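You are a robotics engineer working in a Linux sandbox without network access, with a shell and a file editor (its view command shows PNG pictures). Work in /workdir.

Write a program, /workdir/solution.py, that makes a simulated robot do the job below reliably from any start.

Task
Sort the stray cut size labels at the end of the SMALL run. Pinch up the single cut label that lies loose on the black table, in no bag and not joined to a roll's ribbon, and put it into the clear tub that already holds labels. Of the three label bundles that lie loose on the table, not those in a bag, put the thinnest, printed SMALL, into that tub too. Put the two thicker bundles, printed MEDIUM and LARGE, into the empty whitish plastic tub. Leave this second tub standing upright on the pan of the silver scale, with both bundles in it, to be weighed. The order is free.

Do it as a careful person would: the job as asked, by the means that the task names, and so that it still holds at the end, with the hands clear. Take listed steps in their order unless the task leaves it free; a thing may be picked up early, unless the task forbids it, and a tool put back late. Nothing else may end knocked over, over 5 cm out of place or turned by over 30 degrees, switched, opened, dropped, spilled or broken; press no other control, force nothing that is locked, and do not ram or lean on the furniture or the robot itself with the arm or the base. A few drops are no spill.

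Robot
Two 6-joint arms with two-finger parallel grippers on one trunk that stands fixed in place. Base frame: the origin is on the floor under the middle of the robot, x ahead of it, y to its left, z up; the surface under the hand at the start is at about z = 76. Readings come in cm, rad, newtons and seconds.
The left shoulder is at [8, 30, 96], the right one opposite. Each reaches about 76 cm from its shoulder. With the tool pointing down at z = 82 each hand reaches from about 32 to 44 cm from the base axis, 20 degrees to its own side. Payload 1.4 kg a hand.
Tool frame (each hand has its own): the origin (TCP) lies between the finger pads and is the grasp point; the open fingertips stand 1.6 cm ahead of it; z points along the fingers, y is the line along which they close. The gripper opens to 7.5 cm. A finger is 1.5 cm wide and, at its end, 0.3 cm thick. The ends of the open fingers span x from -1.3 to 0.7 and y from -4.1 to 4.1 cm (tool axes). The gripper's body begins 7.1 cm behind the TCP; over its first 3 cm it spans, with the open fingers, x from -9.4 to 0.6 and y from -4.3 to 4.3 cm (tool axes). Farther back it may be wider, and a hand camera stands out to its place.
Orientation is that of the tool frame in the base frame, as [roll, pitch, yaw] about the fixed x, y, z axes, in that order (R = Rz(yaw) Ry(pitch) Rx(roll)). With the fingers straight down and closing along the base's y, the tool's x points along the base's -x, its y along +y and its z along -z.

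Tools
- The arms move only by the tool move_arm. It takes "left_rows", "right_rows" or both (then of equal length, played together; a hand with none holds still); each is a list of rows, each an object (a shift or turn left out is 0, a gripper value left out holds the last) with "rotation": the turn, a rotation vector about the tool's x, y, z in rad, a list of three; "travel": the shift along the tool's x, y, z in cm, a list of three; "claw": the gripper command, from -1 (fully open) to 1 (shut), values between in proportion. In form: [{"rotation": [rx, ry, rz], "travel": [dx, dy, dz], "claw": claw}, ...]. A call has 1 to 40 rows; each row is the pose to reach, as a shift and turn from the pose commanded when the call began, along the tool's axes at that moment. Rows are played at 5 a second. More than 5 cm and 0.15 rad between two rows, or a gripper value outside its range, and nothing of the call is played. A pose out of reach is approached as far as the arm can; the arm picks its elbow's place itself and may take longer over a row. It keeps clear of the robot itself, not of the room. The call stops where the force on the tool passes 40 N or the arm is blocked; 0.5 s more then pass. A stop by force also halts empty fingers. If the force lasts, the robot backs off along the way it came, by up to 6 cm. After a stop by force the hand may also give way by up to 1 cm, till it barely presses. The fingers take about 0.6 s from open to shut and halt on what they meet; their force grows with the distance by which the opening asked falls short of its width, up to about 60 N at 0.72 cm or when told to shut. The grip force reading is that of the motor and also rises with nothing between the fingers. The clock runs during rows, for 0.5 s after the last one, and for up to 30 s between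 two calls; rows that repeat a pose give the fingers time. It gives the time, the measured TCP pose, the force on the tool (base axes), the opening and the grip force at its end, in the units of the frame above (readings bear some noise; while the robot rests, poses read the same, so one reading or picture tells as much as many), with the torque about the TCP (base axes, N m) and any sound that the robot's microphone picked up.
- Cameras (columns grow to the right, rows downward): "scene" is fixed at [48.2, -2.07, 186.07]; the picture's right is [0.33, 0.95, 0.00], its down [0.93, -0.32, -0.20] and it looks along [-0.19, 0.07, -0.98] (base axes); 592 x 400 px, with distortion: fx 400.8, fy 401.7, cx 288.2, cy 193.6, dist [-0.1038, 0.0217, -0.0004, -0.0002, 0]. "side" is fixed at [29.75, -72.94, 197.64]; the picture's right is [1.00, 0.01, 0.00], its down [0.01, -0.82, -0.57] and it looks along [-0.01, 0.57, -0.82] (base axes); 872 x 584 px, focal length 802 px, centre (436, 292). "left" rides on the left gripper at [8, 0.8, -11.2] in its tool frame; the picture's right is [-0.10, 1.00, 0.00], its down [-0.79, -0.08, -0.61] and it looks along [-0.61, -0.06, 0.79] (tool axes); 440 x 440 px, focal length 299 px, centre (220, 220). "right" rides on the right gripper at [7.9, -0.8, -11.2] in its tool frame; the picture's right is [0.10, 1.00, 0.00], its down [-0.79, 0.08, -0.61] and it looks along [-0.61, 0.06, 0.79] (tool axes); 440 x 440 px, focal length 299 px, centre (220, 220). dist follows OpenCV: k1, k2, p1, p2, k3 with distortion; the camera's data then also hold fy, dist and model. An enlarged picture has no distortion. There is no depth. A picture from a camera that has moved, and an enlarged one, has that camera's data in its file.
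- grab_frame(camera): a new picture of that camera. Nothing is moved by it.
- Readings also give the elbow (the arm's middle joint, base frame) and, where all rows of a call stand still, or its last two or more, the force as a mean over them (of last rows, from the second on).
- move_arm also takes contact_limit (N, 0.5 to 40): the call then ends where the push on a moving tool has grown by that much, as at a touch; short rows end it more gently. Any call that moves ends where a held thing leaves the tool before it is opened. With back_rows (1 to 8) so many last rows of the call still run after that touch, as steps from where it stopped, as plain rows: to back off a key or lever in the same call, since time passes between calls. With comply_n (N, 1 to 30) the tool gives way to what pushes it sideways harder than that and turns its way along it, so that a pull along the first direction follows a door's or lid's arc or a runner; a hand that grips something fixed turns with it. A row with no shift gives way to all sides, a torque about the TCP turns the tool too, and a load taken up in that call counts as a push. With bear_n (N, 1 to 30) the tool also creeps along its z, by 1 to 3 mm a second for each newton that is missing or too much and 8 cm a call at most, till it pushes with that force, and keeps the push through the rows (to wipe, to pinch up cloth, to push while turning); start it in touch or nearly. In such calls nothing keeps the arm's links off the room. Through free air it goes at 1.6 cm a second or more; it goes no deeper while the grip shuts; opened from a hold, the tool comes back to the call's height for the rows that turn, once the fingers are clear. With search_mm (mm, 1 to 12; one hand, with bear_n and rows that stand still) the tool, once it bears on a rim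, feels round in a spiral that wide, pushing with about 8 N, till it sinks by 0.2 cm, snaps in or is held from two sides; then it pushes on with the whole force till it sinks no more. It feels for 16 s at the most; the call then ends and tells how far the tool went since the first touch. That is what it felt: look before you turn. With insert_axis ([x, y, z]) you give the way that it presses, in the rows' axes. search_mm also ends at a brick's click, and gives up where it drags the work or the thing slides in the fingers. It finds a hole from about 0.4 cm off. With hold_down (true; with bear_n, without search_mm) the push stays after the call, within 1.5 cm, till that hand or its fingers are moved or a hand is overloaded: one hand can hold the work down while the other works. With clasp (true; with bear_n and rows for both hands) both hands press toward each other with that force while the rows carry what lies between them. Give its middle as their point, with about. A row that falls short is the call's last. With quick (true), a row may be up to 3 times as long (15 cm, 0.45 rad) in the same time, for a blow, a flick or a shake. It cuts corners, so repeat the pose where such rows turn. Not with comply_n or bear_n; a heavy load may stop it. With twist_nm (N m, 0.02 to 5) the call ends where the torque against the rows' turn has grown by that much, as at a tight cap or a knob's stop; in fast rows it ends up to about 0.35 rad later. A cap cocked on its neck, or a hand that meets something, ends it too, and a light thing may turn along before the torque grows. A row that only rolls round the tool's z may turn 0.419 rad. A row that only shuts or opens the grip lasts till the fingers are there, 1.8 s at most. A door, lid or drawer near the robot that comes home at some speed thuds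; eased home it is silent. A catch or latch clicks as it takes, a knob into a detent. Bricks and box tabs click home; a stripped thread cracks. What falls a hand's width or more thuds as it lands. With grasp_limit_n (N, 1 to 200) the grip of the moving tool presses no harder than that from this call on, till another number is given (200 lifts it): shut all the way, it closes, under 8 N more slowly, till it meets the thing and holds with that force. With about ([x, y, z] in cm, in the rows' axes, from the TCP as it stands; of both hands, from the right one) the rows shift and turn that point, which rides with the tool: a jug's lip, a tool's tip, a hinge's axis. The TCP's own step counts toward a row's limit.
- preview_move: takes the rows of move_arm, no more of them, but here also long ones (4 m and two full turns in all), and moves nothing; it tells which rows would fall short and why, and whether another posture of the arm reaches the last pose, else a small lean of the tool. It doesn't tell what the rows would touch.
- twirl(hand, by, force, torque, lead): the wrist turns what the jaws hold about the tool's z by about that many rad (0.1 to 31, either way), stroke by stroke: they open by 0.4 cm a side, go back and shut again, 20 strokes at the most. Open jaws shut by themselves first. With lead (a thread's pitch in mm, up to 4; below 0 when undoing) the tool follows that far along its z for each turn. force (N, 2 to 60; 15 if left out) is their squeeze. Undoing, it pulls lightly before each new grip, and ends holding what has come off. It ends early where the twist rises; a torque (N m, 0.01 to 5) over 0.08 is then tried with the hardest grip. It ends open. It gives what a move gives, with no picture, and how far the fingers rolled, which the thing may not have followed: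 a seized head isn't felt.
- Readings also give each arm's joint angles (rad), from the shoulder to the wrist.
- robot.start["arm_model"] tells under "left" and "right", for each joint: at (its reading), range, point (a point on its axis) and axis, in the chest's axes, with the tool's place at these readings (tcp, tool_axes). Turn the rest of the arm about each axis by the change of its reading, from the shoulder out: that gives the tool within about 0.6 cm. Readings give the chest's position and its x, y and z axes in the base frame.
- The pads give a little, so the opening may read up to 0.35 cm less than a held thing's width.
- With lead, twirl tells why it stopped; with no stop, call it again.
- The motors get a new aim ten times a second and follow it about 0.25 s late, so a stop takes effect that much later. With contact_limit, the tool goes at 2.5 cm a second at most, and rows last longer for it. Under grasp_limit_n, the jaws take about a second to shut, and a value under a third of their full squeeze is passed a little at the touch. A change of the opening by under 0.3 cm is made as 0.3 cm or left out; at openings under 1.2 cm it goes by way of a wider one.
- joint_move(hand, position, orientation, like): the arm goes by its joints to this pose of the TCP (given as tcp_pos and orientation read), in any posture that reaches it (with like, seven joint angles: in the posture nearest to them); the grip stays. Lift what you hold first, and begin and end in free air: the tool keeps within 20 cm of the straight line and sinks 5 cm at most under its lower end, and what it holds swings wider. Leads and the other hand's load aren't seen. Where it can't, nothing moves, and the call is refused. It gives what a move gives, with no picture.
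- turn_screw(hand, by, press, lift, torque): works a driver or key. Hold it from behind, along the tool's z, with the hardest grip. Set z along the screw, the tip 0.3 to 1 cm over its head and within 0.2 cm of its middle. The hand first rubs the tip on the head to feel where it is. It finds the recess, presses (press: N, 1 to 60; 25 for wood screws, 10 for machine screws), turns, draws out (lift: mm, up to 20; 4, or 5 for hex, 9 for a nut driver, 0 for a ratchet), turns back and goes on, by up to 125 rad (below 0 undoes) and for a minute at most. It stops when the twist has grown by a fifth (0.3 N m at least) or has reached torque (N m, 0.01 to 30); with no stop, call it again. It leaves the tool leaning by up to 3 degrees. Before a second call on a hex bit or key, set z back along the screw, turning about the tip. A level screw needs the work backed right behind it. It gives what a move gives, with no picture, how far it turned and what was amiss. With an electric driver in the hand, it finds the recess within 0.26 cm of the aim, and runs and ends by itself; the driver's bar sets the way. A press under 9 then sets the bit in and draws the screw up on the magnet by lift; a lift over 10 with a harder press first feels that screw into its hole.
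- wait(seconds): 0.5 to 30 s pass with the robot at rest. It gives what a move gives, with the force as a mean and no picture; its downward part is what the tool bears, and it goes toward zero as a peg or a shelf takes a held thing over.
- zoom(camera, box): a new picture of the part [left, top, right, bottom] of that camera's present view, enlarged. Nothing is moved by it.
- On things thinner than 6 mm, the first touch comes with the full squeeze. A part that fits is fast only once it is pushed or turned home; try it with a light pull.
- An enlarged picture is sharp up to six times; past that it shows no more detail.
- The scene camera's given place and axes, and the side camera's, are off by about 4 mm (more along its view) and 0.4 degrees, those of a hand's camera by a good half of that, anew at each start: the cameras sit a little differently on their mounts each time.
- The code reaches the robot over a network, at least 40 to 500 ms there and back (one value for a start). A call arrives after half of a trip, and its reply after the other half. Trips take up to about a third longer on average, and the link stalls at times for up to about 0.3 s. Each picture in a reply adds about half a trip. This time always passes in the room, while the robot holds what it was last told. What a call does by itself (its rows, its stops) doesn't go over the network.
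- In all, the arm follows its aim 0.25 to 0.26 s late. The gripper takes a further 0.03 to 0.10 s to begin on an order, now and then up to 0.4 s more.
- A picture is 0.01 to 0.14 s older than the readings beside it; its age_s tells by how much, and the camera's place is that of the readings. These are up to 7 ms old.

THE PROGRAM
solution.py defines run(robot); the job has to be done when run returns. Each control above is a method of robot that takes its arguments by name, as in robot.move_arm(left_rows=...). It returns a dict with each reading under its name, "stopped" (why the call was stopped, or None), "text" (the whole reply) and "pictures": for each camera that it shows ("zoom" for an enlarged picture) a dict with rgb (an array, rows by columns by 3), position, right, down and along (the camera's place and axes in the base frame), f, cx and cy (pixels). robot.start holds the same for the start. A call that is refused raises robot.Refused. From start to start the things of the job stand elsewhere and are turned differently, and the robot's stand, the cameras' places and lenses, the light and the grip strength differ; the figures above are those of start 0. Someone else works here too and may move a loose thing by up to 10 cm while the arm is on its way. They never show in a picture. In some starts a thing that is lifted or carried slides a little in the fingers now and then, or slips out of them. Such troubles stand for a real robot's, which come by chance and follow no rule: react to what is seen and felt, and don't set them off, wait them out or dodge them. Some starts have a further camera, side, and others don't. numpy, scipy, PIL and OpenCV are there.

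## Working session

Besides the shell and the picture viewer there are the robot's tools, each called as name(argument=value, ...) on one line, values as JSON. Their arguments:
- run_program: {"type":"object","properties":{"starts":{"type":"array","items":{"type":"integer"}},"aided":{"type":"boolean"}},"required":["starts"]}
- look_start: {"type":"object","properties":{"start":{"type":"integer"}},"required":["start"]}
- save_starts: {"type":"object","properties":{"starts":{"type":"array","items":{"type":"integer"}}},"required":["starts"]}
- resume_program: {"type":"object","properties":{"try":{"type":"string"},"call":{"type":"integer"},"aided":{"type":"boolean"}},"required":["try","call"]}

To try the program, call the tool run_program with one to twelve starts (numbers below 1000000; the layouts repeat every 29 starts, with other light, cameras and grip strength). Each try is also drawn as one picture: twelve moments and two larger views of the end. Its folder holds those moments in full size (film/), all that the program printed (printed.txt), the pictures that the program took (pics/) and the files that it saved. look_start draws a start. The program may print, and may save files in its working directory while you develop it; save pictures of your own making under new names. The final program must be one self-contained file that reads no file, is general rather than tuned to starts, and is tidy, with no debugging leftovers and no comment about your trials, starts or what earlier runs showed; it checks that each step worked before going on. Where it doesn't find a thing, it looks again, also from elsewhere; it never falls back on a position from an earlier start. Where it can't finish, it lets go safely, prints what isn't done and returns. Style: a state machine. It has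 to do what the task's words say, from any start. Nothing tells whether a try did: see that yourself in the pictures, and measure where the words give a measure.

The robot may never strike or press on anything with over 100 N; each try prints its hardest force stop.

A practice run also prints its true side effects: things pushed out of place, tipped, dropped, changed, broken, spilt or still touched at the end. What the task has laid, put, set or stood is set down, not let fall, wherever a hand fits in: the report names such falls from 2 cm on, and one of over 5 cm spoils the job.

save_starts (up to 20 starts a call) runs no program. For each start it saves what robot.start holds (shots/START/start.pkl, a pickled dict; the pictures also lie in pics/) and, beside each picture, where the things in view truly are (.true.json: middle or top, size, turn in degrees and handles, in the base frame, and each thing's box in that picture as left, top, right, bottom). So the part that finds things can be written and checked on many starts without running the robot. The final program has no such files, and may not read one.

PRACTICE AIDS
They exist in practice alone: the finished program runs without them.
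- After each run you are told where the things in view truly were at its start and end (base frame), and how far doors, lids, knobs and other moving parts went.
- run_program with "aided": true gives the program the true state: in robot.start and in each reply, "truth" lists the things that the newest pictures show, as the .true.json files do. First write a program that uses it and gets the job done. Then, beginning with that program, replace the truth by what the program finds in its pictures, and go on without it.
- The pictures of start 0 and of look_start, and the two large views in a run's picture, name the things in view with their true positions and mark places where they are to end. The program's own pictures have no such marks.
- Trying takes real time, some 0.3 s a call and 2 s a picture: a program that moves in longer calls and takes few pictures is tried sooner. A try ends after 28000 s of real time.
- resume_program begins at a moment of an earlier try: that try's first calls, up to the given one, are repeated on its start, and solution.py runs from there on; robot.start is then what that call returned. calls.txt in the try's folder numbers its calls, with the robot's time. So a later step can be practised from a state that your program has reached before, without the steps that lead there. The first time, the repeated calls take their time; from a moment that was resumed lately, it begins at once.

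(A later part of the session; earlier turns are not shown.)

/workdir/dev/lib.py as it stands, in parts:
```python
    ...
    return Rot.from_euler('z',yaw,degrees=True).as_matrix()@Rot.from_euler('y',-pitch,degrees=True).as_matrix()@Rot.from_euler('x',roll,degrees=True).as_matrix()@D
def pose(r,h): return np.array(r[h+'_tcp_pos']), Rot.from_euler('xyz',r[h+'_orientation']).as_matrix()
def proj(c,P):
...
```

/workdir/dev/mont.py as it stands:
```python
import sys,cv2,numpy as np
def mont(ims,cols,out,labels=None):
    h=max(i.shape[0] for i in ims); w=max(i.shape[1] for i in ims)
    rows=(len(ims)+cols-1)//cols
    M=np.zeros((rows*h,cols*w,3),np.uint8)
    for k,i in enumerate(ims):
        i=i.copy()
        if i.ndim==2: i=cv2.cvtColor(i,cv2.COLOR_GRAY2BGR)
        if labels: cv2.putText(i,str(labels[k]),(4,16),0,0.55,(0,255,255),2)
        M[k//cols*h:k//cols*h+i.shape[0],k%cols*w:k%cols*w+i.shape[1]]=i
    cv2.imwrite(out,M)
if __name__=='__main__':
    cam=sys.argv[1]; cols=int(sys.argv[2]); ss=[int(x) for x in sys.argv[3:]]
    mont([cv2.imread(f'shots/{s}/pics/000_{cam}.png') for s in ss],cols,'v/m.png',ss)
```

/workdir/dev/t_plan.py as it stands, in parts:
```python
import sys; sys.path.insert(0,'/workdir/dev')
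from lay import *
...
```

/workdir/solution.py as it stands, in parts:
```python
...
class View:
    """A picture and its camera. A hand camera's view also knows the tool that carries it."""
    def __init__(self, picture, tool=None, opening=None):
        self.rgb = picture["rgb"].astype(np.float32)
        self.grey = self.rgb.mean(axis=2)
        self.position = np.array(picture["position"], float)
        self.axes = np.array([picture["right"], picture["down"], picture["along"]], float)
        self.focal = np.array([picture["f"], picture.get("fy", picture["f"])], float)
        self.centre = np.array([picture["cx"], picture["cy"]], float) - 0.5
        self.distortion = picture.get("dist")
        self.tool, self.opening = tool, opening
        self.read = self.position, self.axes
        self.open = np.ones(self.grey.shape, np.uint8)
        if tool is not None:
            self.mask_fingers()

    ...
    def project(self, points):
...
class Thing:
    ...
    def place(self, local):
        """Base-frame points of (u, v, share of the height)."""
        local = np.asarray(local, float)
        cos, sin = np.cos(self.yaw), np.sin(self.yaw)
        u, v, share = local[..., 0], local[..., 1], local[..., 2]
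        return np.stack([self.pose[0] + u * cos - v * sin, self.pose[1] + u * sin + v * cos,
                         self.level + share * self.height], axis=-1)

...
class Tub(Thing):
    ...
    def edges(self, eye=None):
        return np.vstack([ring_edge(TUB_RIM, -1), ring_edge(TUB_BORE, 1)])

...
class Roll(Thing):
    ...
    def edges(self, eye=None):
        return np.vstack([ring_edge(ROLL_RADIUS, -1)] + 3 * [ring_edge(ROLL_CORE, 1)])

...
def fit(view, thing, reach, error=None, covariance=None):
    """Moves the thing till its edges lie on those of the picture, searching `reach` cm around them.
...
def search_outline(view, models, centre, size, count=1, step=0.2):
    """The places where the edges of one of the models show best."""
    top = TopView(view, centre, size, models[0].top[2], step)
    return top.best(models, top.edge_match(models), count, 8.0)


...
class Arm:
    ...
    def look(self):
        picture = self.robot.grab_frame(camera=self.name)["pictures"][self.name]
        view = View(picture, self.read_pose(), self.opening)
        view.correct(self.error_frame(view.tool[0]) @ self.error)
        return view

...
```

```bash
cd /workdir && cat > dev/rep.py <<'EOF'
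import sys,json,pickle,glob,os; sys.path.insert(0,'/workdir'); sys.path.insert(0,'/workdir/dev')
from solution import *
from mont import mont
def pic(f):
    d=json.load(open(f[:-4]+'.json')); d['rgb']=cv2.imread(f)[:,:,::-1].copy(); return d
_S=pickle.load(open('/workdir/shots/0/start.pkl','rb'))
def hview(f,opening=7.5):
    h='left' if 'left' in f else 'right'; d=pic(f); c0=_S['pictures'][h]
    p0=np.array(_S[h+'_tcp_pos']); R0=Rotation.from_euler('xyz',_S[h+'_orientation']).as_matrix()
    C0=np.array([c0['right'],c0['down'],c0['along']]).T; C=np.array([d['right'],d['down'],d['along']]).T
    R=C@C0.T@R0; p=np.array(d['position'])-R@R0.T@(np.array(c0['position'])-p0)
    return View(d,(p,R),opening)
def overlay(v,t,k=2):
    im=cv2.resize(v.rgb[:,:,::-1].astype(np.uint8),None,fx=k,fy=k,interpolation=cv2.INTER_CUBIC)
    e=t.edges(v.position); px=v.project(t.place(e[:,:3]))
    for q in px: cv2.circle(im,tuple(np.round((q+0.5)*k-0.5).astype(int).clip(-999,9999).tolist()),1,(0,0,255),-1)
    return im
EOF
python3 - <<'EOF'
import sys; sys.path.insert(0,'/workdir/dev')
from rep import *
ims=[]
for i,op in ((179,3.4),(184,3.4),(215,3.6),(187,3.4)):
    v=hview(f'runs/010_start4/pics/{i}_left.png',op); t=Tub((46.6,27.2))
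    t=search_outline(v,[t],t.xy,10)[0]
    e,_=fit(v,t,0.8,np.zeros(4),np.diag([.03,.03,.02,.6])**2); print(t.xy,t.support,np.degrees(e[:3]).round(1),e[3])
    ims.append(overlay(v,t,1.5)[:480])
mont(ims,2,'v/m.png')
EOF
```

```text
[44.68623266 22.93066681] 0.15348837209302327 [-0.9 -1.  -0. ] 0.592746264388733
[41.72417454 21.6760127 ] 0.19911504424778761 [ 0.9 -0.5  0. ] -0.23654807778299147
[41.37954507 22.58229414] 0.3157894736842105 [ 1.3 -1.2  0. ] -0.3530246027043006
[41.6 22.2] 0.0 [0. 0. 0.] 0.0
```

View /workdir/v/m.png

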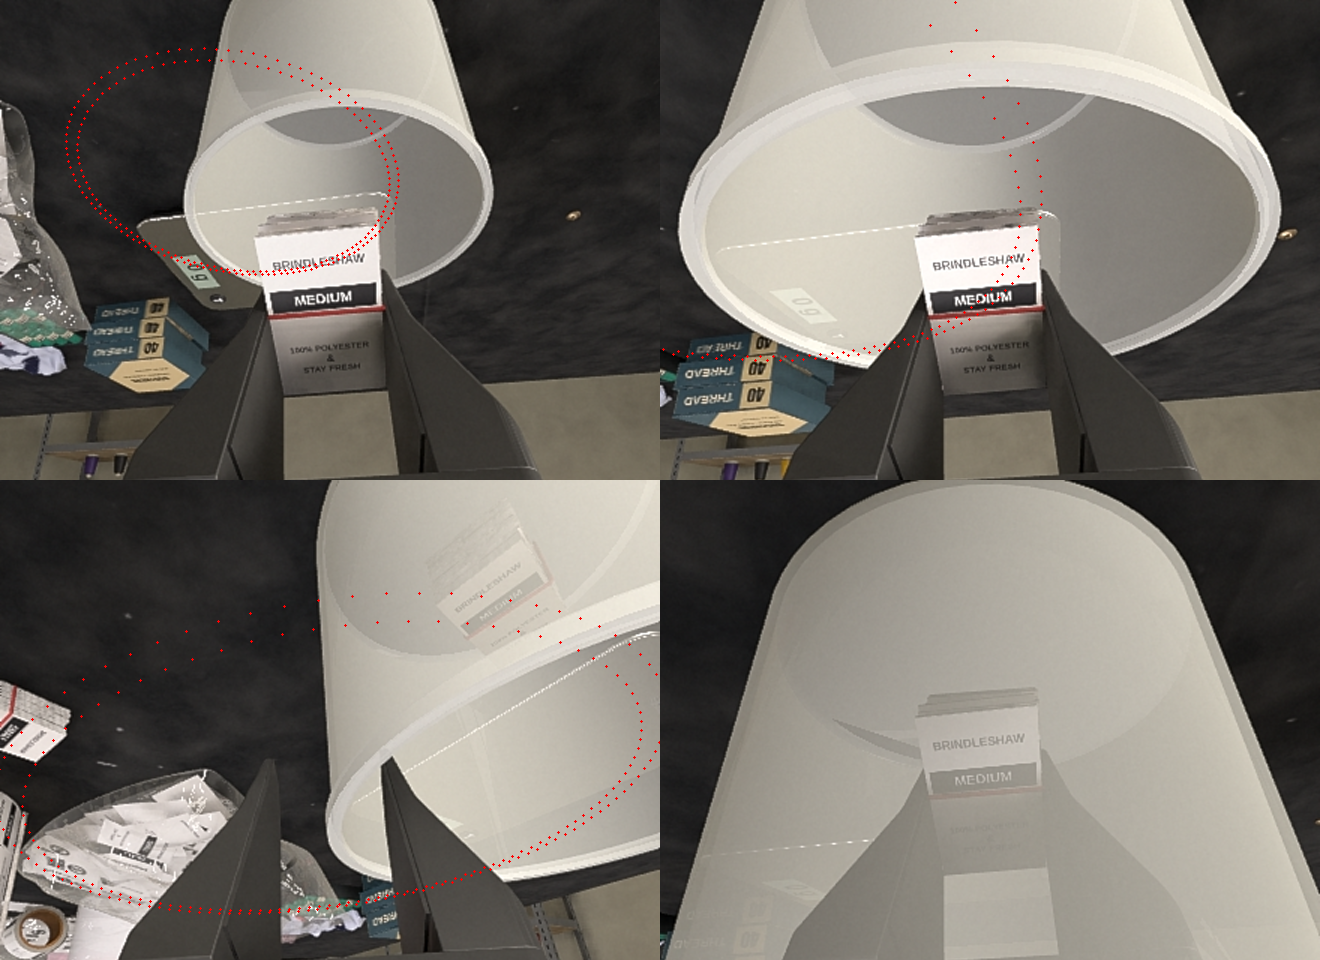

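```bash
cd /workdir; ls src dev; wc -l src/*; cat src/p1*; cat src/p2*
```

```text
dev:
__pycache__
build.py
fit0.py
fp.json
lay.py
lib.py
mont.py
rep.py
summ.py
t_id.py
t_plan.py
t_scene.py
t_zoom.py
vis0.py

src:
__pycache__
p1_geometry.py
p2_vision.py
p3_arm.py
p4_plan.py
p5_scene.py
p6_job.py
      0 src/__pycache__
     95 src/p1_geometry.py
    358 src/p2_vision.py
    210 src/p3_arm.py
    133 src/p4_plan.py
     93 src/p5_scene.py
    242 src/p6_job.py
   1131 total
import copy
import itertools
from collections import Counter, namedtuple

import cv2
import numpy as np
from scipy import ndimage
from scipy.linalg import block_diag
from scipy.spatial.transform import Rotation

UP = np.array([0.0, 0.0, 1.0])
TABLE = 76.0
LABEL_LENGTH, LABEL_WIDTH, LABEL_THICKNESS = 5.6, 3.5, 0.03
BAR_FROM, BAR_TO, BAR_HALF = 0.33, 1.05, 1.58
TUB_HEIGHT, TUB_RIM, TUB_BORE, TUB_FOOT = 11.8, 7.3, 6.9, 6.3


def turn(vector):
    """Rotation matrix of a rotation vector."""
    return cv2.Rodrigues(np.asarray(vector, float))[0]


def turn_vector(matrix):
    return Rotation.from_matrix(matrix).as_rotvec()


def heading(angle):
    return np.array([np.cos(angle), np.sin(angle), 0.0])


def wrap(angle):
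    return (angle + np.pi) % (2 * np.pi) - np.pi


def finger_corners(opening, side):
    """The outlines of a finger's inner and outer face in the tool frame."""
    profile = [(0.7, 1.6, 0.35), (-1.3, 1.6, 0.35), (-5.7, -4.0, 1.8), (-9.4, -5.9, 2.4),
               (-9.4, -7.0, 2.4), (0.7, -7.0, 2.4), (0.7, -5.9, 2.4)]
    return np.array([[(x, side * (opening / 2 + outer * thick), z) for x, z, thick in profile] for outer in (0, 1)])


class View:
    """A picture and its camera. A hand camera's view also knows the tool that carries it."""

    def __init__(self, picture, tool=None, opening=None):
        self.rgb = picture["rgb"].astype(np.float32)
        self.grey = self.rgb.mean(axis=2)
        self.position = np.array(picture["position"], float)
        self.axes = np.array([picture["right"], picture["down"], picture["along"]], float)
        self.focal = np.array([picture["f"], picture.get("fy", picture["f"])], float)
        self.centre = np.array([picture["cx"], picture["cy"]], float) - 0.5
        self.distortion = picture.get("dist")
        self.tool, self.opening = tool, opening
        self.read = self.position, self.axes
        self.open = np.ones(self.grey.shape, np.uint8)
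        if tool is not None:
            self.mask_fingers()

    def mask_fingers(self):
        tcp, axes = self.tool
        body = np.array([(x, y, z) for x in (0.7, -9.4) for y in (-7, 7) for z in (-6.3, -11)])
        for part in (finger_corners(self.opening, -1), finger_corners(self.opening, 1), body):
            outline = cv2.convexHull(self.project(tcp + part.reshape(-1, 3) @ axes.T).astype(np.int32))
            cv2.fillConvexPoly(self.open, outline, 0)
        self.open = cv2.erode(self.open, np.ones((9, 9), np.uint8))

    def correct(self, error):
        """Puts the camera where it is if the hand is turned by error[:3] and higher by error[3] than read."""
        tcp, rotation = self.tool[0], turn(error[:3])
        self.position = tcp + error[3] * UP + rotation @ (self.read[0] - tcp)
        self.axes = self.read[1] @ rotation.T

    def project(self, points):
        local = (np.asarray(points, float) - self.position) @ self.axes.T
        flat = local[..., :2] / np.maximum(local[..., 2:], 0.5)
        if self.distortion is not None:
            k1, k2, p1, p2 = self.distortion[:4]
            x, y = flat[..., 0], flat[..., 1]
            r2 = x * x + y * y
            gain = 1 + k1 * r2 + k2 * r2 * r2
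            flat = np.stack([x * gain + 2 * p1 * x * y + p2 * (r2 + 2 * x * x),
                             y * gain + p1 * (r2 + 2 * y * y) + 2 * p2 * x * y], axis=-1)
        return flat * self.focal + self.centre

    def sample(self, image, pixels, outside=0):
        pixels = pixels.astype(np.float32)
        grid = pixels if pixels.ndim == 3 else pixels[None]
        values = cv2.remap(image, grid, None, cv2.INTER_LINEAR, borderValue=outside)
        return values if pixels.ndim == 3 else values[0]

    def sees(self, pixels):
        return self.sample(self.open, pixels) > 0

    def pixel_size(self, point):
        return np.linalg.norm(point - self.position) / self.focal[0]
from p1_geometry import *  # BUILD: drop

THICKNESS = {"SMALL": 1.6, "MEDIUM": 2.4, "LARGE": 3.2}
SCALE_LENGTH, SCALE_WIDTH, SCALE_HEIGHT, PAN_OFFSET = 21.9, 16.8, 1.8, 1.9
ROLL_RADIUS, ROLL_CORE, ROLL_HEIGHT = 5.6, 1.7, 10.5


def line_edge(start, end, bright, level=1.0, step=0.25):
    """Samples of a straight edge: u, v, level (0 foot, 1 top) and the way to its bright side."""
    start, end = np.array(start, float), np.array(end, float)
    share = np.linspace(0.08, 0.92, max(2, int(np.linalg.norm(end - start) / step)))[:, None]
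    return np.hstack([start + (end - start) * share, np.tile([level, *bright], (len(share), 1))])


def ring_edge(radius, outward):
    angle = np.linspace(0, 2 * np.pi, int(radius * 16), endpoint=False)
    spoke = np.column_stack([np.cos(angle), np.sin(angle)])
    return np.column_stack([radius * spoke, np.ones(len(angle)), outward * spoke])


class Thing:
    """An upright thing. Its pose is x, y, yaw, height and the level that it stands on."""

    def __init__(self, xy, yaw, height, level=TABLE):
        self.pose = np.array([xy[0], xy[1], yaw, height, level], float)
        self.slack = np.array([5.0, 5.0, 0.5, 0.001, 0.001])
        self.match = self.support = 0.0
        self.roughness = 0.08

    xy = property(lambda self: self.pose[:2].copy())
    yaw = property(lambda self: self.pose[2])
    height = property(lambda self: self.pose[3])
    level = property(lambda self: self.pose[4])
    top = property(lambda self: np.append(self.xy, self.level + self.height))

    def place(self, local):
        """Base-frame points of (u, v, share of the height)."""
        local = np.asarray(local, float)
        cos, sin = np.cos(self.yaw), np.sin(self.yaw)
        u, v, share = local[..., 0], local[..., 1], local[..., 2]
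        return np.stack([self.pose[0] + u * cos - v * sin, self.pose[1] + u * sin + v * cos,
                         self.level + share * self.height], axis=-1)

    def distance(self, other):
        return np.linalg.norm(self.xy - other.xy)

    def box_clearance(self, points, length, width):
        local = np.abs((points - self.top) @ turn(self.yaw * UP))
        return np.max([local[:, 0] - length / 2, local[:, 1] - width / 2, points[:, 2] - self.top[2]], axis=0)


class Tub(Thing):
    def __init__(self, xy, level=TABLE):
        super().__init__(xy, 0.0, TUB_HEIGHT, level)
        self.slack[2] = 0.001

    def edges(self, eye=None):
        return np.vstack([ring_edge(TUB_RIM, -1), ring_edge(TUB_BORE, 1)])

    def beyond_wall(self, points):
        """How far each point is outside the middle of the wall, and how far above the rim."""
        wall = np.interp(points[:, 2], (self.level, self.top[2]), (TUB_FOOT, TUB_BORE + 0.2))
        return np.linalg.norm(points[:, :2] - self.xy, axis=1) - wall, points[:, 2] - self.top[2]

    def clearance(self, points):
        across, above = self.beyond_wall(points)
        return np.maximum(across - 0.2, above)

    def wall_clearance(self, points):
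        across, above = self.beyond_wall(points)
        return np.hypot(across, np.maximum(above, 0)) - 0.2


class Roll(Thing):
    def __init__(self, xy):
        super().__init__(xy, 0.0, ROLL_HEIGHT)

    def edges(self, eye=None):
        return np.vstack([ring_edge(ROLL_RADIUS, -1)] + 3 * [ring_edge(ROLL_CORE, 1)])

    def clearance(self, points):
        across = np.linalg.norm(points[:, :2] - self.xy, axis=1) - ROLL_RADIUS
        return np.maximum(across, points[:, 2] - self.top[2]) - 0.3


class Scale(Thing):
    """Its yaw points from the display toward the pan."""

    def __init__(self, xy, yaw=0.0):
        super().__init__(xy, yaw, SCALE_HEIGHT)

    @property
    def pan(self):
        return self.place([PAN_OFFSET, 0, 1])

    def clearance(self, points):
        return self.box_clearance(points, SCALE_LENGTH, SCALE_WIDTH)

    def edges(self, eye=None):
        a, b = SCALE_LENGTH / 2, SCALE_WIDTH / 2
        return np.vstack([edge for s in (-1, 1) for edge in (
            line_edge((s * a, 1 - b), (s * a, b - 1), (-s, 0), step=0.5),
            line_edge((1 - a, s * b), (a - 1, s * b), (0, -s), step=0.5))])


class Stack(Thing):
    """A label or a bundle of them. Its yaw points to the end with the dark bar."""

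    def __init__(self, xy, yaw, height, level=TABLE, length=LABEL_LENGTH, width=LABEL_WIDTH, printed=True):
        super().__init__(xy, yaw, height, level)
        self.length, self.width, self.printed = length, width, printed
        self.roughness = 0.15 if height > 0.5 else 0.03

    def corners(self):
        a, b = self.length / 2, self.width / 2
        return np.array([(a, -b), (a, b), (-a, b), (-a, -b)])

    def clearance(self, points):
        return self.box_clearance(points, self.length, self.width)

    def edges(self, eye):
        """The outline as seen from the eye, and the dark bar."""
        eye = (turn(-self.yaw * UP) @ (eye - self.top))[:2]
        corners, edges = self.corners(), []
        for k, normal in enumerate(np.array([(1, 0), (0, 1), (-1, 0), (0, -1)])):
            faces_eye = (eye - corners[k]) @ normal > 0
            edges.append(line_edge(corners[k], corners[(k + 1) % 4], -normal, 0.0 if faces_eye else 1.0))
        if self.printed:
            edges.append(line_edge((BAR_TO, -BAR_HALF), (BAR_TO, BAR_HALF), (1, 0)))
            edges += [line_edge((BAR_FROM, s * BAR_HALF), (BAR_TO, s * BAR_HALF), (0, s)) for s in (-1, 1)]
        return np.vstack(edges)

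    def sketch(self, eye, step):
        """How it looks in a top view at the height of its top: picture and mask."""
        fine = step / 3
        half = 3 * int(np.ceil((4.2 + self.height * 0.5) / step)) + 1
        canvas = np.zeros((2 * half + 1, 2 * half + 1), np.float32)

        def paint(corners, tone, shift=(0, 0)):
            flat = corners @ turn(self.yaw * UP)[:2, :2].T
            points = np.vstack([flat, flat + shift]) / fine + half
            cv2.fillConvexPoly(canvas, cv2.convexHull(np.round(points).astype(np.int32)), tone)

        sight = eye - self.top
        paint(self.corners(), 0.6, sight[:2] * self.height / (sight[2] + self.height))
        paint(self.corners(), 1.0)
        if self.printed:
            paint(np.array([(u, v) for u in (BAR_FROM, BAR_TO) for v in (-BAR_HALF, BAR_HALF)]), 0.25)
        size = len(canvas) // 3
        picture = cv2.resize(canvas, (size, size), interpolation=cv2.INTER_AREA)
        return picture, ndimage.distance_transform_edt(picture < 0.1) * step < 0.65


class TopView:
    """A view resampled onto a level plane: columns run along x, rows along y."""

    def __init__(self, view, centre, size, z, step):
        xs, ys = (c + np.arange(-int(s / 2 / step), int(s / 2 / step) + 1) * step
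                  for c, s in zip(centre, np.broadcast_to(size, 2)))
        self.xy = np.stack(np.meshgrid(xs, ys), axis=-1)
        self.step = step
        pixels = view.project(np.dstack([self.xy, np.full(self.xy.shape[:2], z)]))
        coarser = step / view.pixel_size(np.array([centre[0], centre[1], z]))
        rgb = cv2.GaussianBlur(view.rgb, (0, 0), 0.4 * coarser) if coarser > 1.2 else view.rgb
        self.rgb = view.sample(rgb, pixels)
        self.grey = self.rgb.mean(axis=2)
        self.seen = cv2.erode(view.sees(pixels).astype(np.uint8), np.ones((5, 5), np.uint8)).astype(np.float32)

    @staticmethod
    def correlate(image, kernel):
        return cv2.filter2D(image, -1, kernel.astype(np.float32), borderType=cv2.BORDER_CONSTANT)

    def edge_match(self, things):
        """For each thing, the share of its edges that the picture bears out at each place."""
        rgb = cv2.GaussianBlur(self.rgb, (0, 0), 0.7)
        slope = np.gradient(rgb, axis=1) + 1j * np.gradient(rgb, axis=0)
        field = (slope ** 2).sum(axis=2) / ((np.abs(slope) ** 2).sum(axis=2) + 25) * self.seen
        for thing in things:
            edges = thing.edges()
            cells = (thing.place(edges[:, :3])[:, :2] - thing.xy) / self.step
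            half = int(np.abs(cells).max()) + 4
            column, row = np.round(cells + half).astype(int).T
            doubled = 2 * (np.arctan2(edges[:, 4], edges[:, 3]) + thing.yaw)
            kernels = np.zeros((3, 2 * half + 1, 2 * half + 1), np.float32)
            for kernel, weight in zip(kernels, (np.cos(doubled), np.sin(doubled), 1.0)):
                np.add.at(kernel, (row, column), weight / len(edges))
            cos, sin, count = (cv2.GaussianBlur(kernel, (0, 0), 0.7) for kernel in kernels)
            hits = self.correlate(field.real.astype(np.float32), cos) + self.correlate(field.imag.astype(np.float32), sin)
            yield hits / np.maximum(self.correlate(self.seen, count), 0.7)

    def sketch_match(self, stacks, eye):
        """For each stack, the normalised correlation of its sketch with the picture at each place."""
        grey = self.grey * self.seen
        for stack in stacks:
            picture, mask = stack.sketch(eye, self.step)
            picture = (picture - picture[mask].mean()) * mask
            count = np.maximum(self.correlate(self.seen, mask), 1)
            mean = self.correlate(grey, mask) / count
            spread = np.maximum(self.correlate(grey * grey, mask) - count * mean ** 2, 150 * count)
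            product = self.correlate(grey, picture) - mean * self.correlate(self.seen, picture)
            yield product / np.sqrt(spread * (picture ** 2).sum())

    def best(self, things, matches, count, apart):
        """Copies of the things at the best-matching places, best first."""
        matches = np.array(list(matches))
        which, score = matches.argmax(axis=0), matches.max(axis=0)
        found = []
        for _ in range(count):
            cell = np.unravel_index(score.argmax(), score.shape)
            thing = copy.deepcopy(things[which[cell]])
            thing.pose[:2], thing.match = self.xy[cell], float(score[cell])
            found.append(thing)
            score[np.linalg.norm(self.xy - thing.xy, axis=2) < apart] = -1
        return found


def find_edges(view, thing, edges, reach):
    """Looks across each edge for a rise in brightness: (in view, found, pixel, normal)."""
    local, bright = edges[:, :3], np.column_stack([edges[:, 3:], np.zeros(len(edges))])
    pixels = view.project(thing.place(local))
    along = view.project(thing.place(local + 0.05 * np.cross(UP, bright))) - pixels
    along /= np.linalg.norm(along, axis=1, keepdims=True) + 1e-9
    normal = along[:, ::-1] * [-1, 1]
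    normal *= np.sign(((view.project(thing.place(local + 0.05 * bright)) - pixels) * normal).sum(1))[:, None]
    offsets = np.arange(-reach - 1.5, reach + 1.6, 0.5)
    probes = pixels[:, None] + offsets[:, None] * normal[:, None]
    profile = sum(view.sample(view.grey, probes + k * along[:, None]) for k in (-1.5, 0, 1.5)) / 3
    rise, offsets = 2 * ndimage.gaussian_filter1d(profile, 1.5, axis=1, order=1)[:, 3:-3], offsets[3:-3]
    peak = np.clip((rise * np.exp(-0.5 * (offsets / reach) ** 2)).argmax(axis=1), 1, len(offsets) - 2)
    before, at, after = (rise[np.arange(len(peak)), peak + k] for k in (-1, 0, 1))
    shift = offsets[peak] + 0.5 * np.clip(0.5 * (before - after) / np.minimum(before - 2 * at + after, -1e-6), -1, 1)
    visible = view.sees(probes).all(axis=1)
    return visible, visible & (at > 2.5), pixels + normal * shift[:, None], normal


def fit(view, thing, reach, error=None, covariance=None):
    """Moves the thing till its edges lie on those of the picture, searching `reach` cm around them.

    Given the hand's pose error and its covariance, these are refined too and returned.
    thing.support becomes the share of its edges that fit.
    """
    start = thing.pose.copy() if error is None else np.concatenate([thing.pose, error])
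    prior = np.diag(thing.slack ** -2.0)
    if error is not None:
        prior = block_diag(prior, np.linalg.inv(covariance))
    values, pixel = start.copy(), view.pixel_size(thing.top)
    tolerance = max(1.0, 0.08 / pixel)

    def apply(state):
        thing.pose = state[:5].copy()
        if error is not None:
            view.correct(state[5:])

    for span in np.geomspace(max(reach / pixel, 2.5 * tolerance), 2.5 * tolerance, 7):
        apply(values)
        noise = max(0.6, thing.roughness / pixel, 0.2 * span)
        edges = thing.edges(view.position)
        _, found, pixels, normal = find_edges(view, thing, edges, span)

        def misfit(state):
            apply(state)
            return ((view.project(thing.place(edges[found, :3])) - pixels[found]) * normal[found]).sum(axis=1)

        residual = misfit(values)
        jacobian = np.column_stack([(misfit(values + step) - residual) / 1e-4 for step in 1e-4 * np.eye(len(values))])
        change = np.zeros(len(values))
        for _ in range(4):
            weight = 1 / noise ** 2 / (1 + ((residual + jacobian @ change) / (0.3 * span)) ** 2)
            information = jacobian.T @ (jacobian * weight[:, None]) + prior
            change = -np.linalg.solve(information, jacobian.T @ (weight * residual) + prior @ (values - start))
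        values = values + change
    apply(values)
    edges = thing.edges(view.position)
    visible, found, pixels, _ = find_edges(view, thing, edges, 2.5 * tolerance)
    close = np.linalg.norm(view.project(thing.place(edges[:, :3])) - pixels, axis=1) < 1.5 * tolerance
    thing.support = (found & close).sum() / max(visible.sum(), 0.6 * len(edges))
    return values[5:], np.linalg.inv(information)[5:, 5:]


def patch(view, thing, us, vs, share=1.0):
    """The picture's colours on a grid of the thing's own coordinates: rows along u, columns along v."""
    v, u = np.meshgrid(vs, us)
    return view.sample(view.rgb, view.project(thing.place(np.dstack([u, v, np.full(u.shape, share)]))))


def read_word(view, stack):
    """How well each size word matches the print on the stack's dark bar."""
    step = 0.035
    bar = patch(view, stack, np.arange(1.17, 0.22, -step), np.arange(1.3, -1.3, -step)).mean(axis=2)
    scores = {}
    for word, height in (("SMALL", 0.40), ("MEDIUM", 0.34), ("LARGE", 0.40)):
        canvas = np.zeros((80, 400), np.uint8)
        cv2.putText(canvas, word, (10, 60), cv2.FONT_HERSHEY_SIMPLEX, 2, 255, 7)
        x, y, w, h = cv2.boundingRect(canvas)
        scores[word] = 0.0
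        for width in (1.68, 1.76, 1.84):
            letters = cv2.resize(canvas[y:y + h, x:x + w].astype(np.float32),
                                 (round(width / step), round(height / step)), interpolation=cv2.INTER_AREA)
            letters = cv2.GaussianBlur(np.pad(letters, 1), (0, 0), 0.9)
            scores[word] = max(scores[word], float(cv2.matchTemplate(bar, letters, cv2.TM_CCOEFF_NORMED).max()))
    return scores


def band_redness(view, stack):
    """How much redder than the rest the reddest stripe across the stack's middle is."""
    stripes = np.median(patch(view, stack, np.arange(-0.9, 0.9, 0.04), np.linspace(-0.4, 0.4, 21) * stack.width), axis=1)
    white = np.percentile(stripes, 70, axis=0) + 1
    return float((stripes[:, 0] / white[0] - (stripes[:, 1:] / white[1:]).mean(axis=1)).max())


def dark_surround(view, stack):
    """The share of the stack's outline that has bare black table beside it."""
    edges = stack.edges(view.position)
    edges = edges[(np.abs(edges[:, 0]) > stack.length / 2 - 0.01) | (np.abs(edges[:, 1]) > stack.width / 2 - 0.01)]
    beside = view.project(stack.place(np.column_stack([edges[:, :2] - 0.7 * edges[:, 3:], edges[:, 2]])))
    white = np.median(patch(view, stack, np.linspace(-2.4, 0, 9), np.linspace(-0.4, 0.4, 9) * stack.width))
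    return float((view.sample(view.grey, beside) < 0.4 * white).mean())


def clutter(view, tub):
    """How much fine pattern shows on the tub's floor."""
    grid = np.arange(-3.5, 3.5, 0.1)
    floor = patch(view, tub, grid, grid, 0.04).mean(axis=2)
    return float(np.median(np.abs(cv2.GaussianBlur(floor, (0, 0), 1) - cv2.GaussianBlur(floor, (0, 0), 4))))


def face_display(view, scale):
    """Turns the scale's yaw so that the end with the display and the button lies behind."""
    display = np.vstack([line_edge((-8.55 + 1.2 * s, -3), (-8.55 + 1.2 * s, 3), (s, 0)) for s in (-1, 1)]
                        + [line_edge((-9.75, 3 * s), (-7.35, 3 * s), (0, s)) for s in (-1, 1)])
    button = ring_edge(1.0, 1) + [-8.5, -5.5, 0, 0, 0]
    contrast = []
    for end in (np.array([1, 1, 1]), np.array([-1, -1, 1])):
        contrast.append(0.0)
        for edges in (display, button):
            across = np.column_stack([0.35 * edges[:, 3:], np.zeros(len(edges))])
            inside, outside = (view.sample(view.grey, view.project(scale.place(end * (edges[:, :3] + s * across))))
                               for s in (-1, 1))
            contrast[-1] += abs(np.median(inside - outside))
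    if contrast[1] > contrast[0]:
        scale.pose[2] += np.pi
    return contrast


def search_stacks(view, model, centre, size, count=1, step=0.12, yaws=None):
    """The places and turns where a stack like the model shows best."""
    models = []
    for yaw in np.radians(np.arange(0, 360 if model.printed else 180, 10)) if yaws is None else yaws:
        models.append(copy.deepcopy(model))
        models[-1].pose[:3] = centre[0], centre[1], yaw
    top = TopView(view, centre, size, model.top[2], step)
    return top.best(models, top.sketch_match(models, view.position), count, 3.0)


def search_outline(view, models, centre, size, count=1, step=0.2):
    """The places where the edges of one of the models show best."""
    top = TopView(view, centre, size, models[0].top[2], step)
    return top.best(models, top.edge_match(models), count, 8.0)wc: src/__pycache__: Is a directory
```

```bash
cd /workdir; cat src/p3*; cat src/p4*
```

```text
from p2_vision import *  # BUILD: drop

POINTING_DOWN = np.diag([-1.0, 1.0, -1.0])
FULL_OPENING = 7.5
FINGERTIP = np.array([-0.3, 0.0, 1.6])
TRAVEL_HEIGHT = 94.5


def attitude(yaw, pitch=0.0, roll=0.0):
    """Tool axes: down and turned by yaw. Pitch lowers the camera's side, roll leans the jaws sideways."""
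    return turn(yaw * UP) @ turn([0, -pitch, 0]) @ turn([roll, 0, 0]) @ POINTING_DOWN


def claw(opening):
    return float(np.clip(1 - 2 * opening / FULL_OPENING, -1, 1))


class Setback(Exception):
    """A step did not work out as it should."""


class Kinematics:
    """The six moving joints of one arm, from the robot's own model of it."""

    JOINTS = [0, 1, 3, 4, 5, 6]

    def __init__(self, model, chest):
        self.rest, self.limits, self.points, self.axes = (
            np.array(model[key], float)[self.JOINTS] for key in ("at", "range", "point", "axis"))
        self.points += chest
        self.limits[2, 0] = 0.45
        self.tcp = np.array(model["tcp"]) + chest
        self.tool = Rotation.from_matrix(np.array(model["tool_axes"]).T).as_matrix()

    def azimuth(self, position):
        return np.arctan2(position[1] - self.points[0, 1], position[0] - self.points[0, 0])

    def forward(self, angles):
        rotation, shift, axes, points = np.eye(3), np.zeros(3), [], []
        for axis, point, change in zip(self.axes, self.points, angles - self.rest):
            axes.append(rotation @ axis)
            points.append(rotation @ point + shift)
            rotation = rotation @ turn(axis * change)
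            shift = points[-1] - rotation @ point
        position, axes = rotation @ self.tcp + shift, np.array(axes)
        return position, rotation @ self.tool, np.vstack([np.cross(axes, position - points).T, 20 * axes.T])

    def margin(self, position, axes):
        """The least room that any joint has left at this pose; negative if it is out of reach."""
        azimuth = self.azimuth(position)
        angles = np.array([azimuth * self.axes[0, 2], 0.3, 1.8, 0.9, 1.57, 0.0])
        angles[5] = wrap(np.arctan2(-axes[0, 1], axes[1, 1]) - azimuth) * np.sign(self.axes[5, 2])
        for _ in range(25):
            reached, reached_axes, jacobian = self.forward(angles)
            miss = np.concatenate([position - reached, 20 * cv2.Rodrigues(axes @ reached_axes.T)[0].ravel()])
            if np.abs(miss).max() < 0.05:
                return min((angles - self.limits[:, 0]).min(), (self.limits[:, 1] - angles).min())
            step = jacobian.T @ np.linalg.solve(jacobian @ jacobian.T + 0.5 * np.eye(6), miss)
            angles += step * min(1.0, 0.5 / np.abs(step).max())
        return -1.0


class Arm:
    """One arm. Poses given to it and by it are true ones: the error of its readings is allowed for."""

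    def __init__(self, robot, name):
        self.robot, self.name = robot, name
        self.kinematics = Kinematics(robot.start["arm_model"][name], np.array(robot.start["chest position"]))
        self.reply = robot.start
        self.error = np.zeros(4)
        self.covariance = np.diag([0.06, 0.06, 0.03, 0.6]) ** 2

    def reading(self, key):
        return self.reply[f"{self.name}_{key}"]

    @property
    def opening(self):
        return self.reading("opening")

    def read_pose(self):
        return np.array(self.reading("tcp_pos")), Rotation.from_euler("xyz", self.reading("orientation")).as_matrix()

    def error_frame(self, position):
        """The pose error swings round with the arm; this takes it into the base frame."""
        return block_diag(turn(self.kinematics.azimuth(position) * UP), 1.0)

    def pose(self):
        position, axes = self.read_pose()
        error = self.error_frame(position) @ self.error
        return position + error[3] * UP, turn(error[:3]) @ axes

    def as_read(self, position, axes):
        error = self.error_frame(position) @ self.error
        return position - error[3] * UP, turn(-error[:3]) @ axes

    def tip(self):
        position, axes = self.pose()
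        return position + axes @ FINGERTIP

    def reaches(self, position, axes, room=0.05):
        return self.kinematics.margin(*self.as_read(position, axes)) > room

    def eased(self, position, axes):
        """The axes, leaning outward as far as the wrist needs to reach the position."""
        across = heading(self.kinematics.azimuth(position) - np.pi / 2)
        for lean in np.arange(0, 0.8, 0.04):
            if self.reaches(position, turn(lean * across) @ axes):
                return turn(lean * across) @ axes
        return axes

    def lean_and_yaw(self, position, axes):
        lean = np.cross(-UP, axes[:, 2])
        lean *= np.arccos(np.clip(-axes[2, 2], -1, 1)) / (np.linalg.norm(lean) + 1e-9)
        level = turn(-lean) @ axes
        azimuth = self.kinematics.azimuth(position)
        return np.append(lean[:2], azimuth + wrap(np.arctan2(-level[0, 1], level[1, 1]) - azimuth))

    def rows(self, position, axes, pace):
        """Rows of a straight, smoothly started and ended move, at about `pace` cm a row."""
        here, here_axes = self.pose()
        first, last = self.lean_and_yaw(here, here_axes), self.lean_and_yaw(position, axes)
        read, read_axes = self.read_pose()
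        count = max(np.linalg.norm(position - here) / pace, np.linalg.norm(last - first) / 0.1)
        share = np.linspace(0, 1, int(count) + 3)[1:]
        rows, before = [], (np.zeros(3), np.zeros(3))
        for s in share - 0.1 * np.sin(2 * np.pi * share) / 2:
            point, angles = here + s * (position - here), first + s * (last - first)
            point, facing = self.as_read(point, self.eased(point, turn([*angles[:2], 0]) @ attitude(angles[2])))
            shift, spin = read_axes.T @ (point - read), Rotation.from_matrix(read_axes.T @ facing)
            step = Rotation.from_rotvec(before[1]).inv() * spin
            parts = int(max(step.magnitude() / 0.14, np.linalg.norm(shift - before[0]) / 4.8)) + 1
            for part in np.arange(1, parts + 1) / parts:
                rotation = Rotation.from_rotvec(before[1]) * Rotation.from_rotvec(part * step.as_rotvec())
                rows.append({"travel": (before[0] + part * (shift - before[0])).tolist(),
                             "rotation": rotation.as_rotvec().tolist()})
            before = shift, spin.as_rotvec()
        return rows

    def play(self, rows, **options):
        before = self.read_pose()[0]
        self.reply = self.robot.move_arm(**{f"{self.name}_rows": rows}, **options)
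        moved = np.linalg.norm(self.read_pose()[0] - before)
        self.covariance += np.diag([0.003, 0.003, 0.002, 0.06]) ** 2 * min(moved, 25.0)
        if self.reply["stopped"]: print("   stop", self.name, self.tip().round(1), self.reading("ft_force"), self.opening, self.reply["stopped"][:110])  # BUILD: drop
        return self.reply["stopped"]

    def move(self, position, axes, pace=3.0, within=np.inf, **options):
        """Moves there, then corrects what the soft joints left till it is `within` cm. Returns why it stopped."""
        for _ in range(5):
            rows = self.rows(position, axes, pace)
            stopped = self.play(rows[:40], **options)
            if stopped:
                return stopped
            here, here_axes = self.pose()
            askew = np.linalg.norm(turn_vector(here_axes.T @ self.eased(position, axes)))
            if len(rows) <= 40 and max(np.linalg.norm(here - position), 7 * askew) < within:
                break
        return None

    def go(self, position, axes, **options):
        """A move through free air."""
        stopped = self.move(position, axes, **options)
        if stopped:
            raise Setback(f"the {self.name} arm {stopped}")

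    def feel(self, position, axes, limit=8):
        """Moves there slowly, ending at a touch. Returns how far short it is."""
        for _ in range(3):
            before = self.pose()[0]
            stopped = self.move(position, axes, pace=1.5, contact_limit=limit)
            short = np.linalg.norm(self.pose()[0] - position)
            if short < 0.4 or not stopped or np.linalg.norm(self.pose()[0] - before) < 0.4:
                break
        return short

    def rise(self):
        """Draws the hand straight up, above everything on the table."""
        position, axes = self.pose()
        if position[2] < TRAVEL_HEIGHT - 1.2:
            self.go(np.append(position[:2], TRAVEL_HEIGHT), axes, within=1.2)

    def travel(self, position, axes):
        self.rise()
        self.go(position, axes, within=1.5)

    def park(self):
        """Swings the arm out of the scene camera's way."""
        side = 1 if self.name == "left" else -1
        position = np.array([20.0, 54.0 * side, 99.0])
        if np.linalg.norm(self.pose()[0] - position) > 3:
            self.travel(position, attitude(1.05 * side, 0.17))

    def grip(self, opening, **options):
        return self.play([{"claw": claw(opening)}] * 3, **options)

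    def look(self):
        picture = self.robot.grab_frame(camera=self.name)["pictures"][self.name]
        view = View(picture, self.read_pose(), self.opening)
        view.correct(self.error_frame(view.tool[0]) @ self.error)
        return view

    def refine(self, view, thing, reach, least_support):
        """Fits a thing in the hand's view; a good fit also teaches the error of the readings."""
        frame = self.error_frame(view.tool[0])
        error, covariance = fit(view, thing, reach, frame @ self.error, frame @ self.covariance @ frame.T)
        good = thing.support >= least_support and np.linalg.norm(error[:3]) < 0.17 and abs(error[3]) < 2.0
        if good:
            self.error, self.covariance = frame.T @ error, frame.T @ covariance @ frame
        view.correct(frame @ self.error)
        return good
from p3_arm import *  # BUILD: drop

Grasp = namedtuple("Grasp", "spin pitch roll shift opening")
Entry = namedtuple("Entry", "offset axes")


def along_outline(corners):
    """Closely spaced points on the closed line through the corners."""
    corners = np.asarray(corners, float)
    return np.vstack([np.linspace(a, b, 2 + int(np.linalg.norm(b - a) / 0.35))
                      for a, b in zip(corners, np.roll(corners, -1, axis=0))])


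def box_outline(xs, ys, zs):
    loop = ((0, 0), (0, 1), (1, 1), (1, 0))
    faces = [[(x, ys[i], zs[k]) for i, k in loop] for x in xs] + [[(xs[i], y, zs[k]) for i, k in loop] for y in ys]
    return np.vstack([along_outline(face) for face in faces])


def hand_outline(opening):
    """Points on the fingers, body, camera and wrist, in the tool frame."""
    fingers = [along_outline(face) for side in (-1, 1) for face in finger_corners(opening, side)]
    boxes = [box_outline((-9.4, 0.6), (-4.3, 4.3), (-7.1, -9)), box_outline((-9.4, -7.4), (-1.4, 1.4), (-9, -11)),
             box_outline((-1.5, 8), (-1.6, 1.6), (-11.5, -12.5)), box_outline((7.1, 10.3), (-2.4, 2.4), (-10.4, -13.6))]
    wrist = [2.9 * heading(angle) + [-4.4, 0, z] for angle in np.arange(0, 6.2, 0.3) for z in np.arange(-20, -9, 1.0)]
    return np.vstack(fingers + boxes + [wrist])


def room(points, obstacles):
    """The least clearance of the points from the obstacles and from the robot's own stand."""
    stand = np.maximum(points[:, 0] - 16, points[:, 2] - 90)
    return min(gaps.min() for gaps in [stand] + [thing.clearance(points) for thing in obstacles])


def span(stack, spin):
    """The stack's size between the jaws."""
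    return stack.length if abs(np.sin(spin)) > 0.5 else stack.width


def grasp_pose(stack, grasp):
    """The pose in which the pads close on the stack's sides, and how much of its height they cover."""
    axes = attitude(stack.yaw + grasp.spin, grasp.pitch, grasp.roll)
    lowest_corner = abs(axes[2, 0]) + abs(axes[2, 1]) * grasp.opening / 2
    tip = max(stack.height - 2.0, lowest_corner - 0.1)
    cover = stack.height - tip - abs(axes[2, 1]) * span(stack, grasp.spin) / 2
    depth = max(stack.height - tip, 0) / 2
    middle = stack.place([0, 0, 0]) + (tip + depth) * UP + grasp.shift * heading(stack.yaw + grasp.spin)
    return middle - axes @ (FINGERTIP + depth / axes[2, 2] * UP), axes, cover


def backed_off(position, axes, height):
    """The point behind the position, along the fingers, that lies higher by so much."""
    return position + axes[:, 2] * height / axes[2, 2]


def grasp_choices(stack):
    if stack.height < 0.5:
        return [Grasp(spin, pitch, 0, 0, 5.6) for spin in (0, np.pi) for pitch in (0, 0.14)]
    leans = itertools.product(np.radians([-10, 0, 10, 20, 30]), np.radians([-21, -14, -7, 0, 7, 14, 21]))
    return [Grasp(spin, pitch, roll, shift, opening)
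            for (pitch, roll), spin in itertools.product(leans, np.arange(4) * np.pi / 2)
            for shift in ((0, -1, 1) if span(stack, spin + np.pi / 2) > 5 else (0,))
            for opening in {min(span(stack, spin) + play, 7.3) for play in (1.8, 2.9)}]


def plan_grasp(arm, stack, obstacles):
    """The best reachable grasp, chiefly by the room around the hand on its way in: (merit, grasp)."""
    outlines, rated = {}, []
    obstacles = [thing for thing in obstacles if thing.distance(stack) < 25]
    for grasp in grasp_choices(stack):
        position, axes, cover = grasp_pose(stack, grasp)
        twist = abs(wrap(stack.yaw + grasp.spin - arm.kinematics.azimuth(position)))
        if twist > 2.1 or (cover < 0.7 and stack.height > 0.5):
            continue
        if grasp.opening not in outlines:
            outlines[grasp.opening] = hand_outline(grasp.opening)
        points = position + outlines[grasp.opening] @ axes.T
        gap = min(room(backed_off(points, axes, height), obstacles) for height in (0, 2, 4.5, 8))
        width = span(stack, grasp.spin)
        merit = min(gap, 1.3) + min(gap, 0.5) + 0.15 * (grasp.opening - width) + 0.5 * min(cover, 1.3)
        cost = 1.3 * abs(grasp.pitch - 0.05 * stack.height) + 2 * abs(grasp.roll) + 0.25 * abs(grasp.shift)
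        if gap > -0.3:
            rated.append((merit - cost - 0.1 * twist - (1.0 if width > 5 else 0), grasp))
    for merit, grasp in sorted(rated, reverse=True):
        position, axes, _ = grasp_pose(stack, grasp)
        if all(arm.reaches(backed_off(position, axes, height), axes, 0.08) for height in (0, 7)):
            return merit, grasp
    return -np.inf, None


def plan_entry(arm, tub, floor, load, opening, obstacles):
    """The pose, relative to the tub, that brings the load (points in the tool frame) nearest to rest on the floor."""
    hand = np.vstack([hand_outline(opening), load])
    azimuth, rated = arm.kinematics.azimuth(tub.top), []
    for swing, pitch, ahead in itertools.product((0, -0.4, 0.4), np.radians(np.arange(14, 39, 3)), np.arange(-0.5, 2.1, 0.5)):
        axes = attitude(azimuth + swing, pitch)
        position = tub.top + ahead * heading(azimuth + swing) - axes @ FINGERTIP
        points, load_heights = position + hand @ axes.T, (position + load @ axes.T)[:, 2]
        sink, deepest = 4.0, load_heights.min() - floor
        while sink < deepest and tub.wall_clearance(points - (sink + 0.2) * UP).min() > 0.5:
            sink = min(sink + 0.2, deepest)
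        if room(points - sink * UP, obstacles) > 0.7:
            cost = load_heights.mean() - sink + 0.25 * abs(ahead) + abs(swing) + abs(pitch - 0.42)
            rated.append((cost, Entry(position - sink * UP - tub.top, axes)))
    for _, entry in sorted(rated, key=lambda pair: pair[0]):
        position = tub.top + entry.offset
        if all(arm.reaches(np.append(position[:2], z), entry.axes) for z in (position[2], tub.top[2] + 1)):
            return entry
    return None


def rim_pose(tub, bearing, side, pitch):
    """The pose that pinches the tub's wall at that bearing from its middle."""
    taper = np.arctan((TUB_BORE + 0.2 - TUB_FOOT) / TUB_HEIGHT)
    axes = turn(taper * heading(bearing + np.pi / 2)) @ attitude(bearing + side * np.pi / 2, pitch)
    return tub.top + TUB_BORE * heading(bearing) - 1.3 * UP, axes


def plan_carry(arm, tub, goal, obstacles):
    """Bearing, side and pitch of a rim pinch, and the tub's turn on its way, that the arm reaches at both ends."""
    hand, rated = hand_outline(3.6), []
    for bearing, side, pitch in itertools.product(np.radians(np.arange(0, 360, 15)), (-1, 1), np.radians([10, 18, 26, 34])):
        position, axes = rim_pose(tub, bearing, side, pitch)
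        if abs(wrap(bearing + side * np.pi / 2 - arm.kinematics.azimuth(position))) > 1.7:
            continue
        if room(position + hand @ axes.T, obstacles) < 1.0 or not arm.reaches(position + 4.5 * UP, axes, 0.15):
            continue
        for spin in (0, -0.35, 0.35):
            position, axes = rim_pose(goal, bearing + spin, side, pitch)
            margin = arm.kinematics.margin(position + 2.5 * UP, axes)
            if margin > 0.03:
                rated.append((min(margin, 0.35) - 0.5 * abs(pitch - 0.32) - 0.2 * abs(spin), (bearing, side, pitch, spin)))
    return max(rated)[1] if rated else None
```

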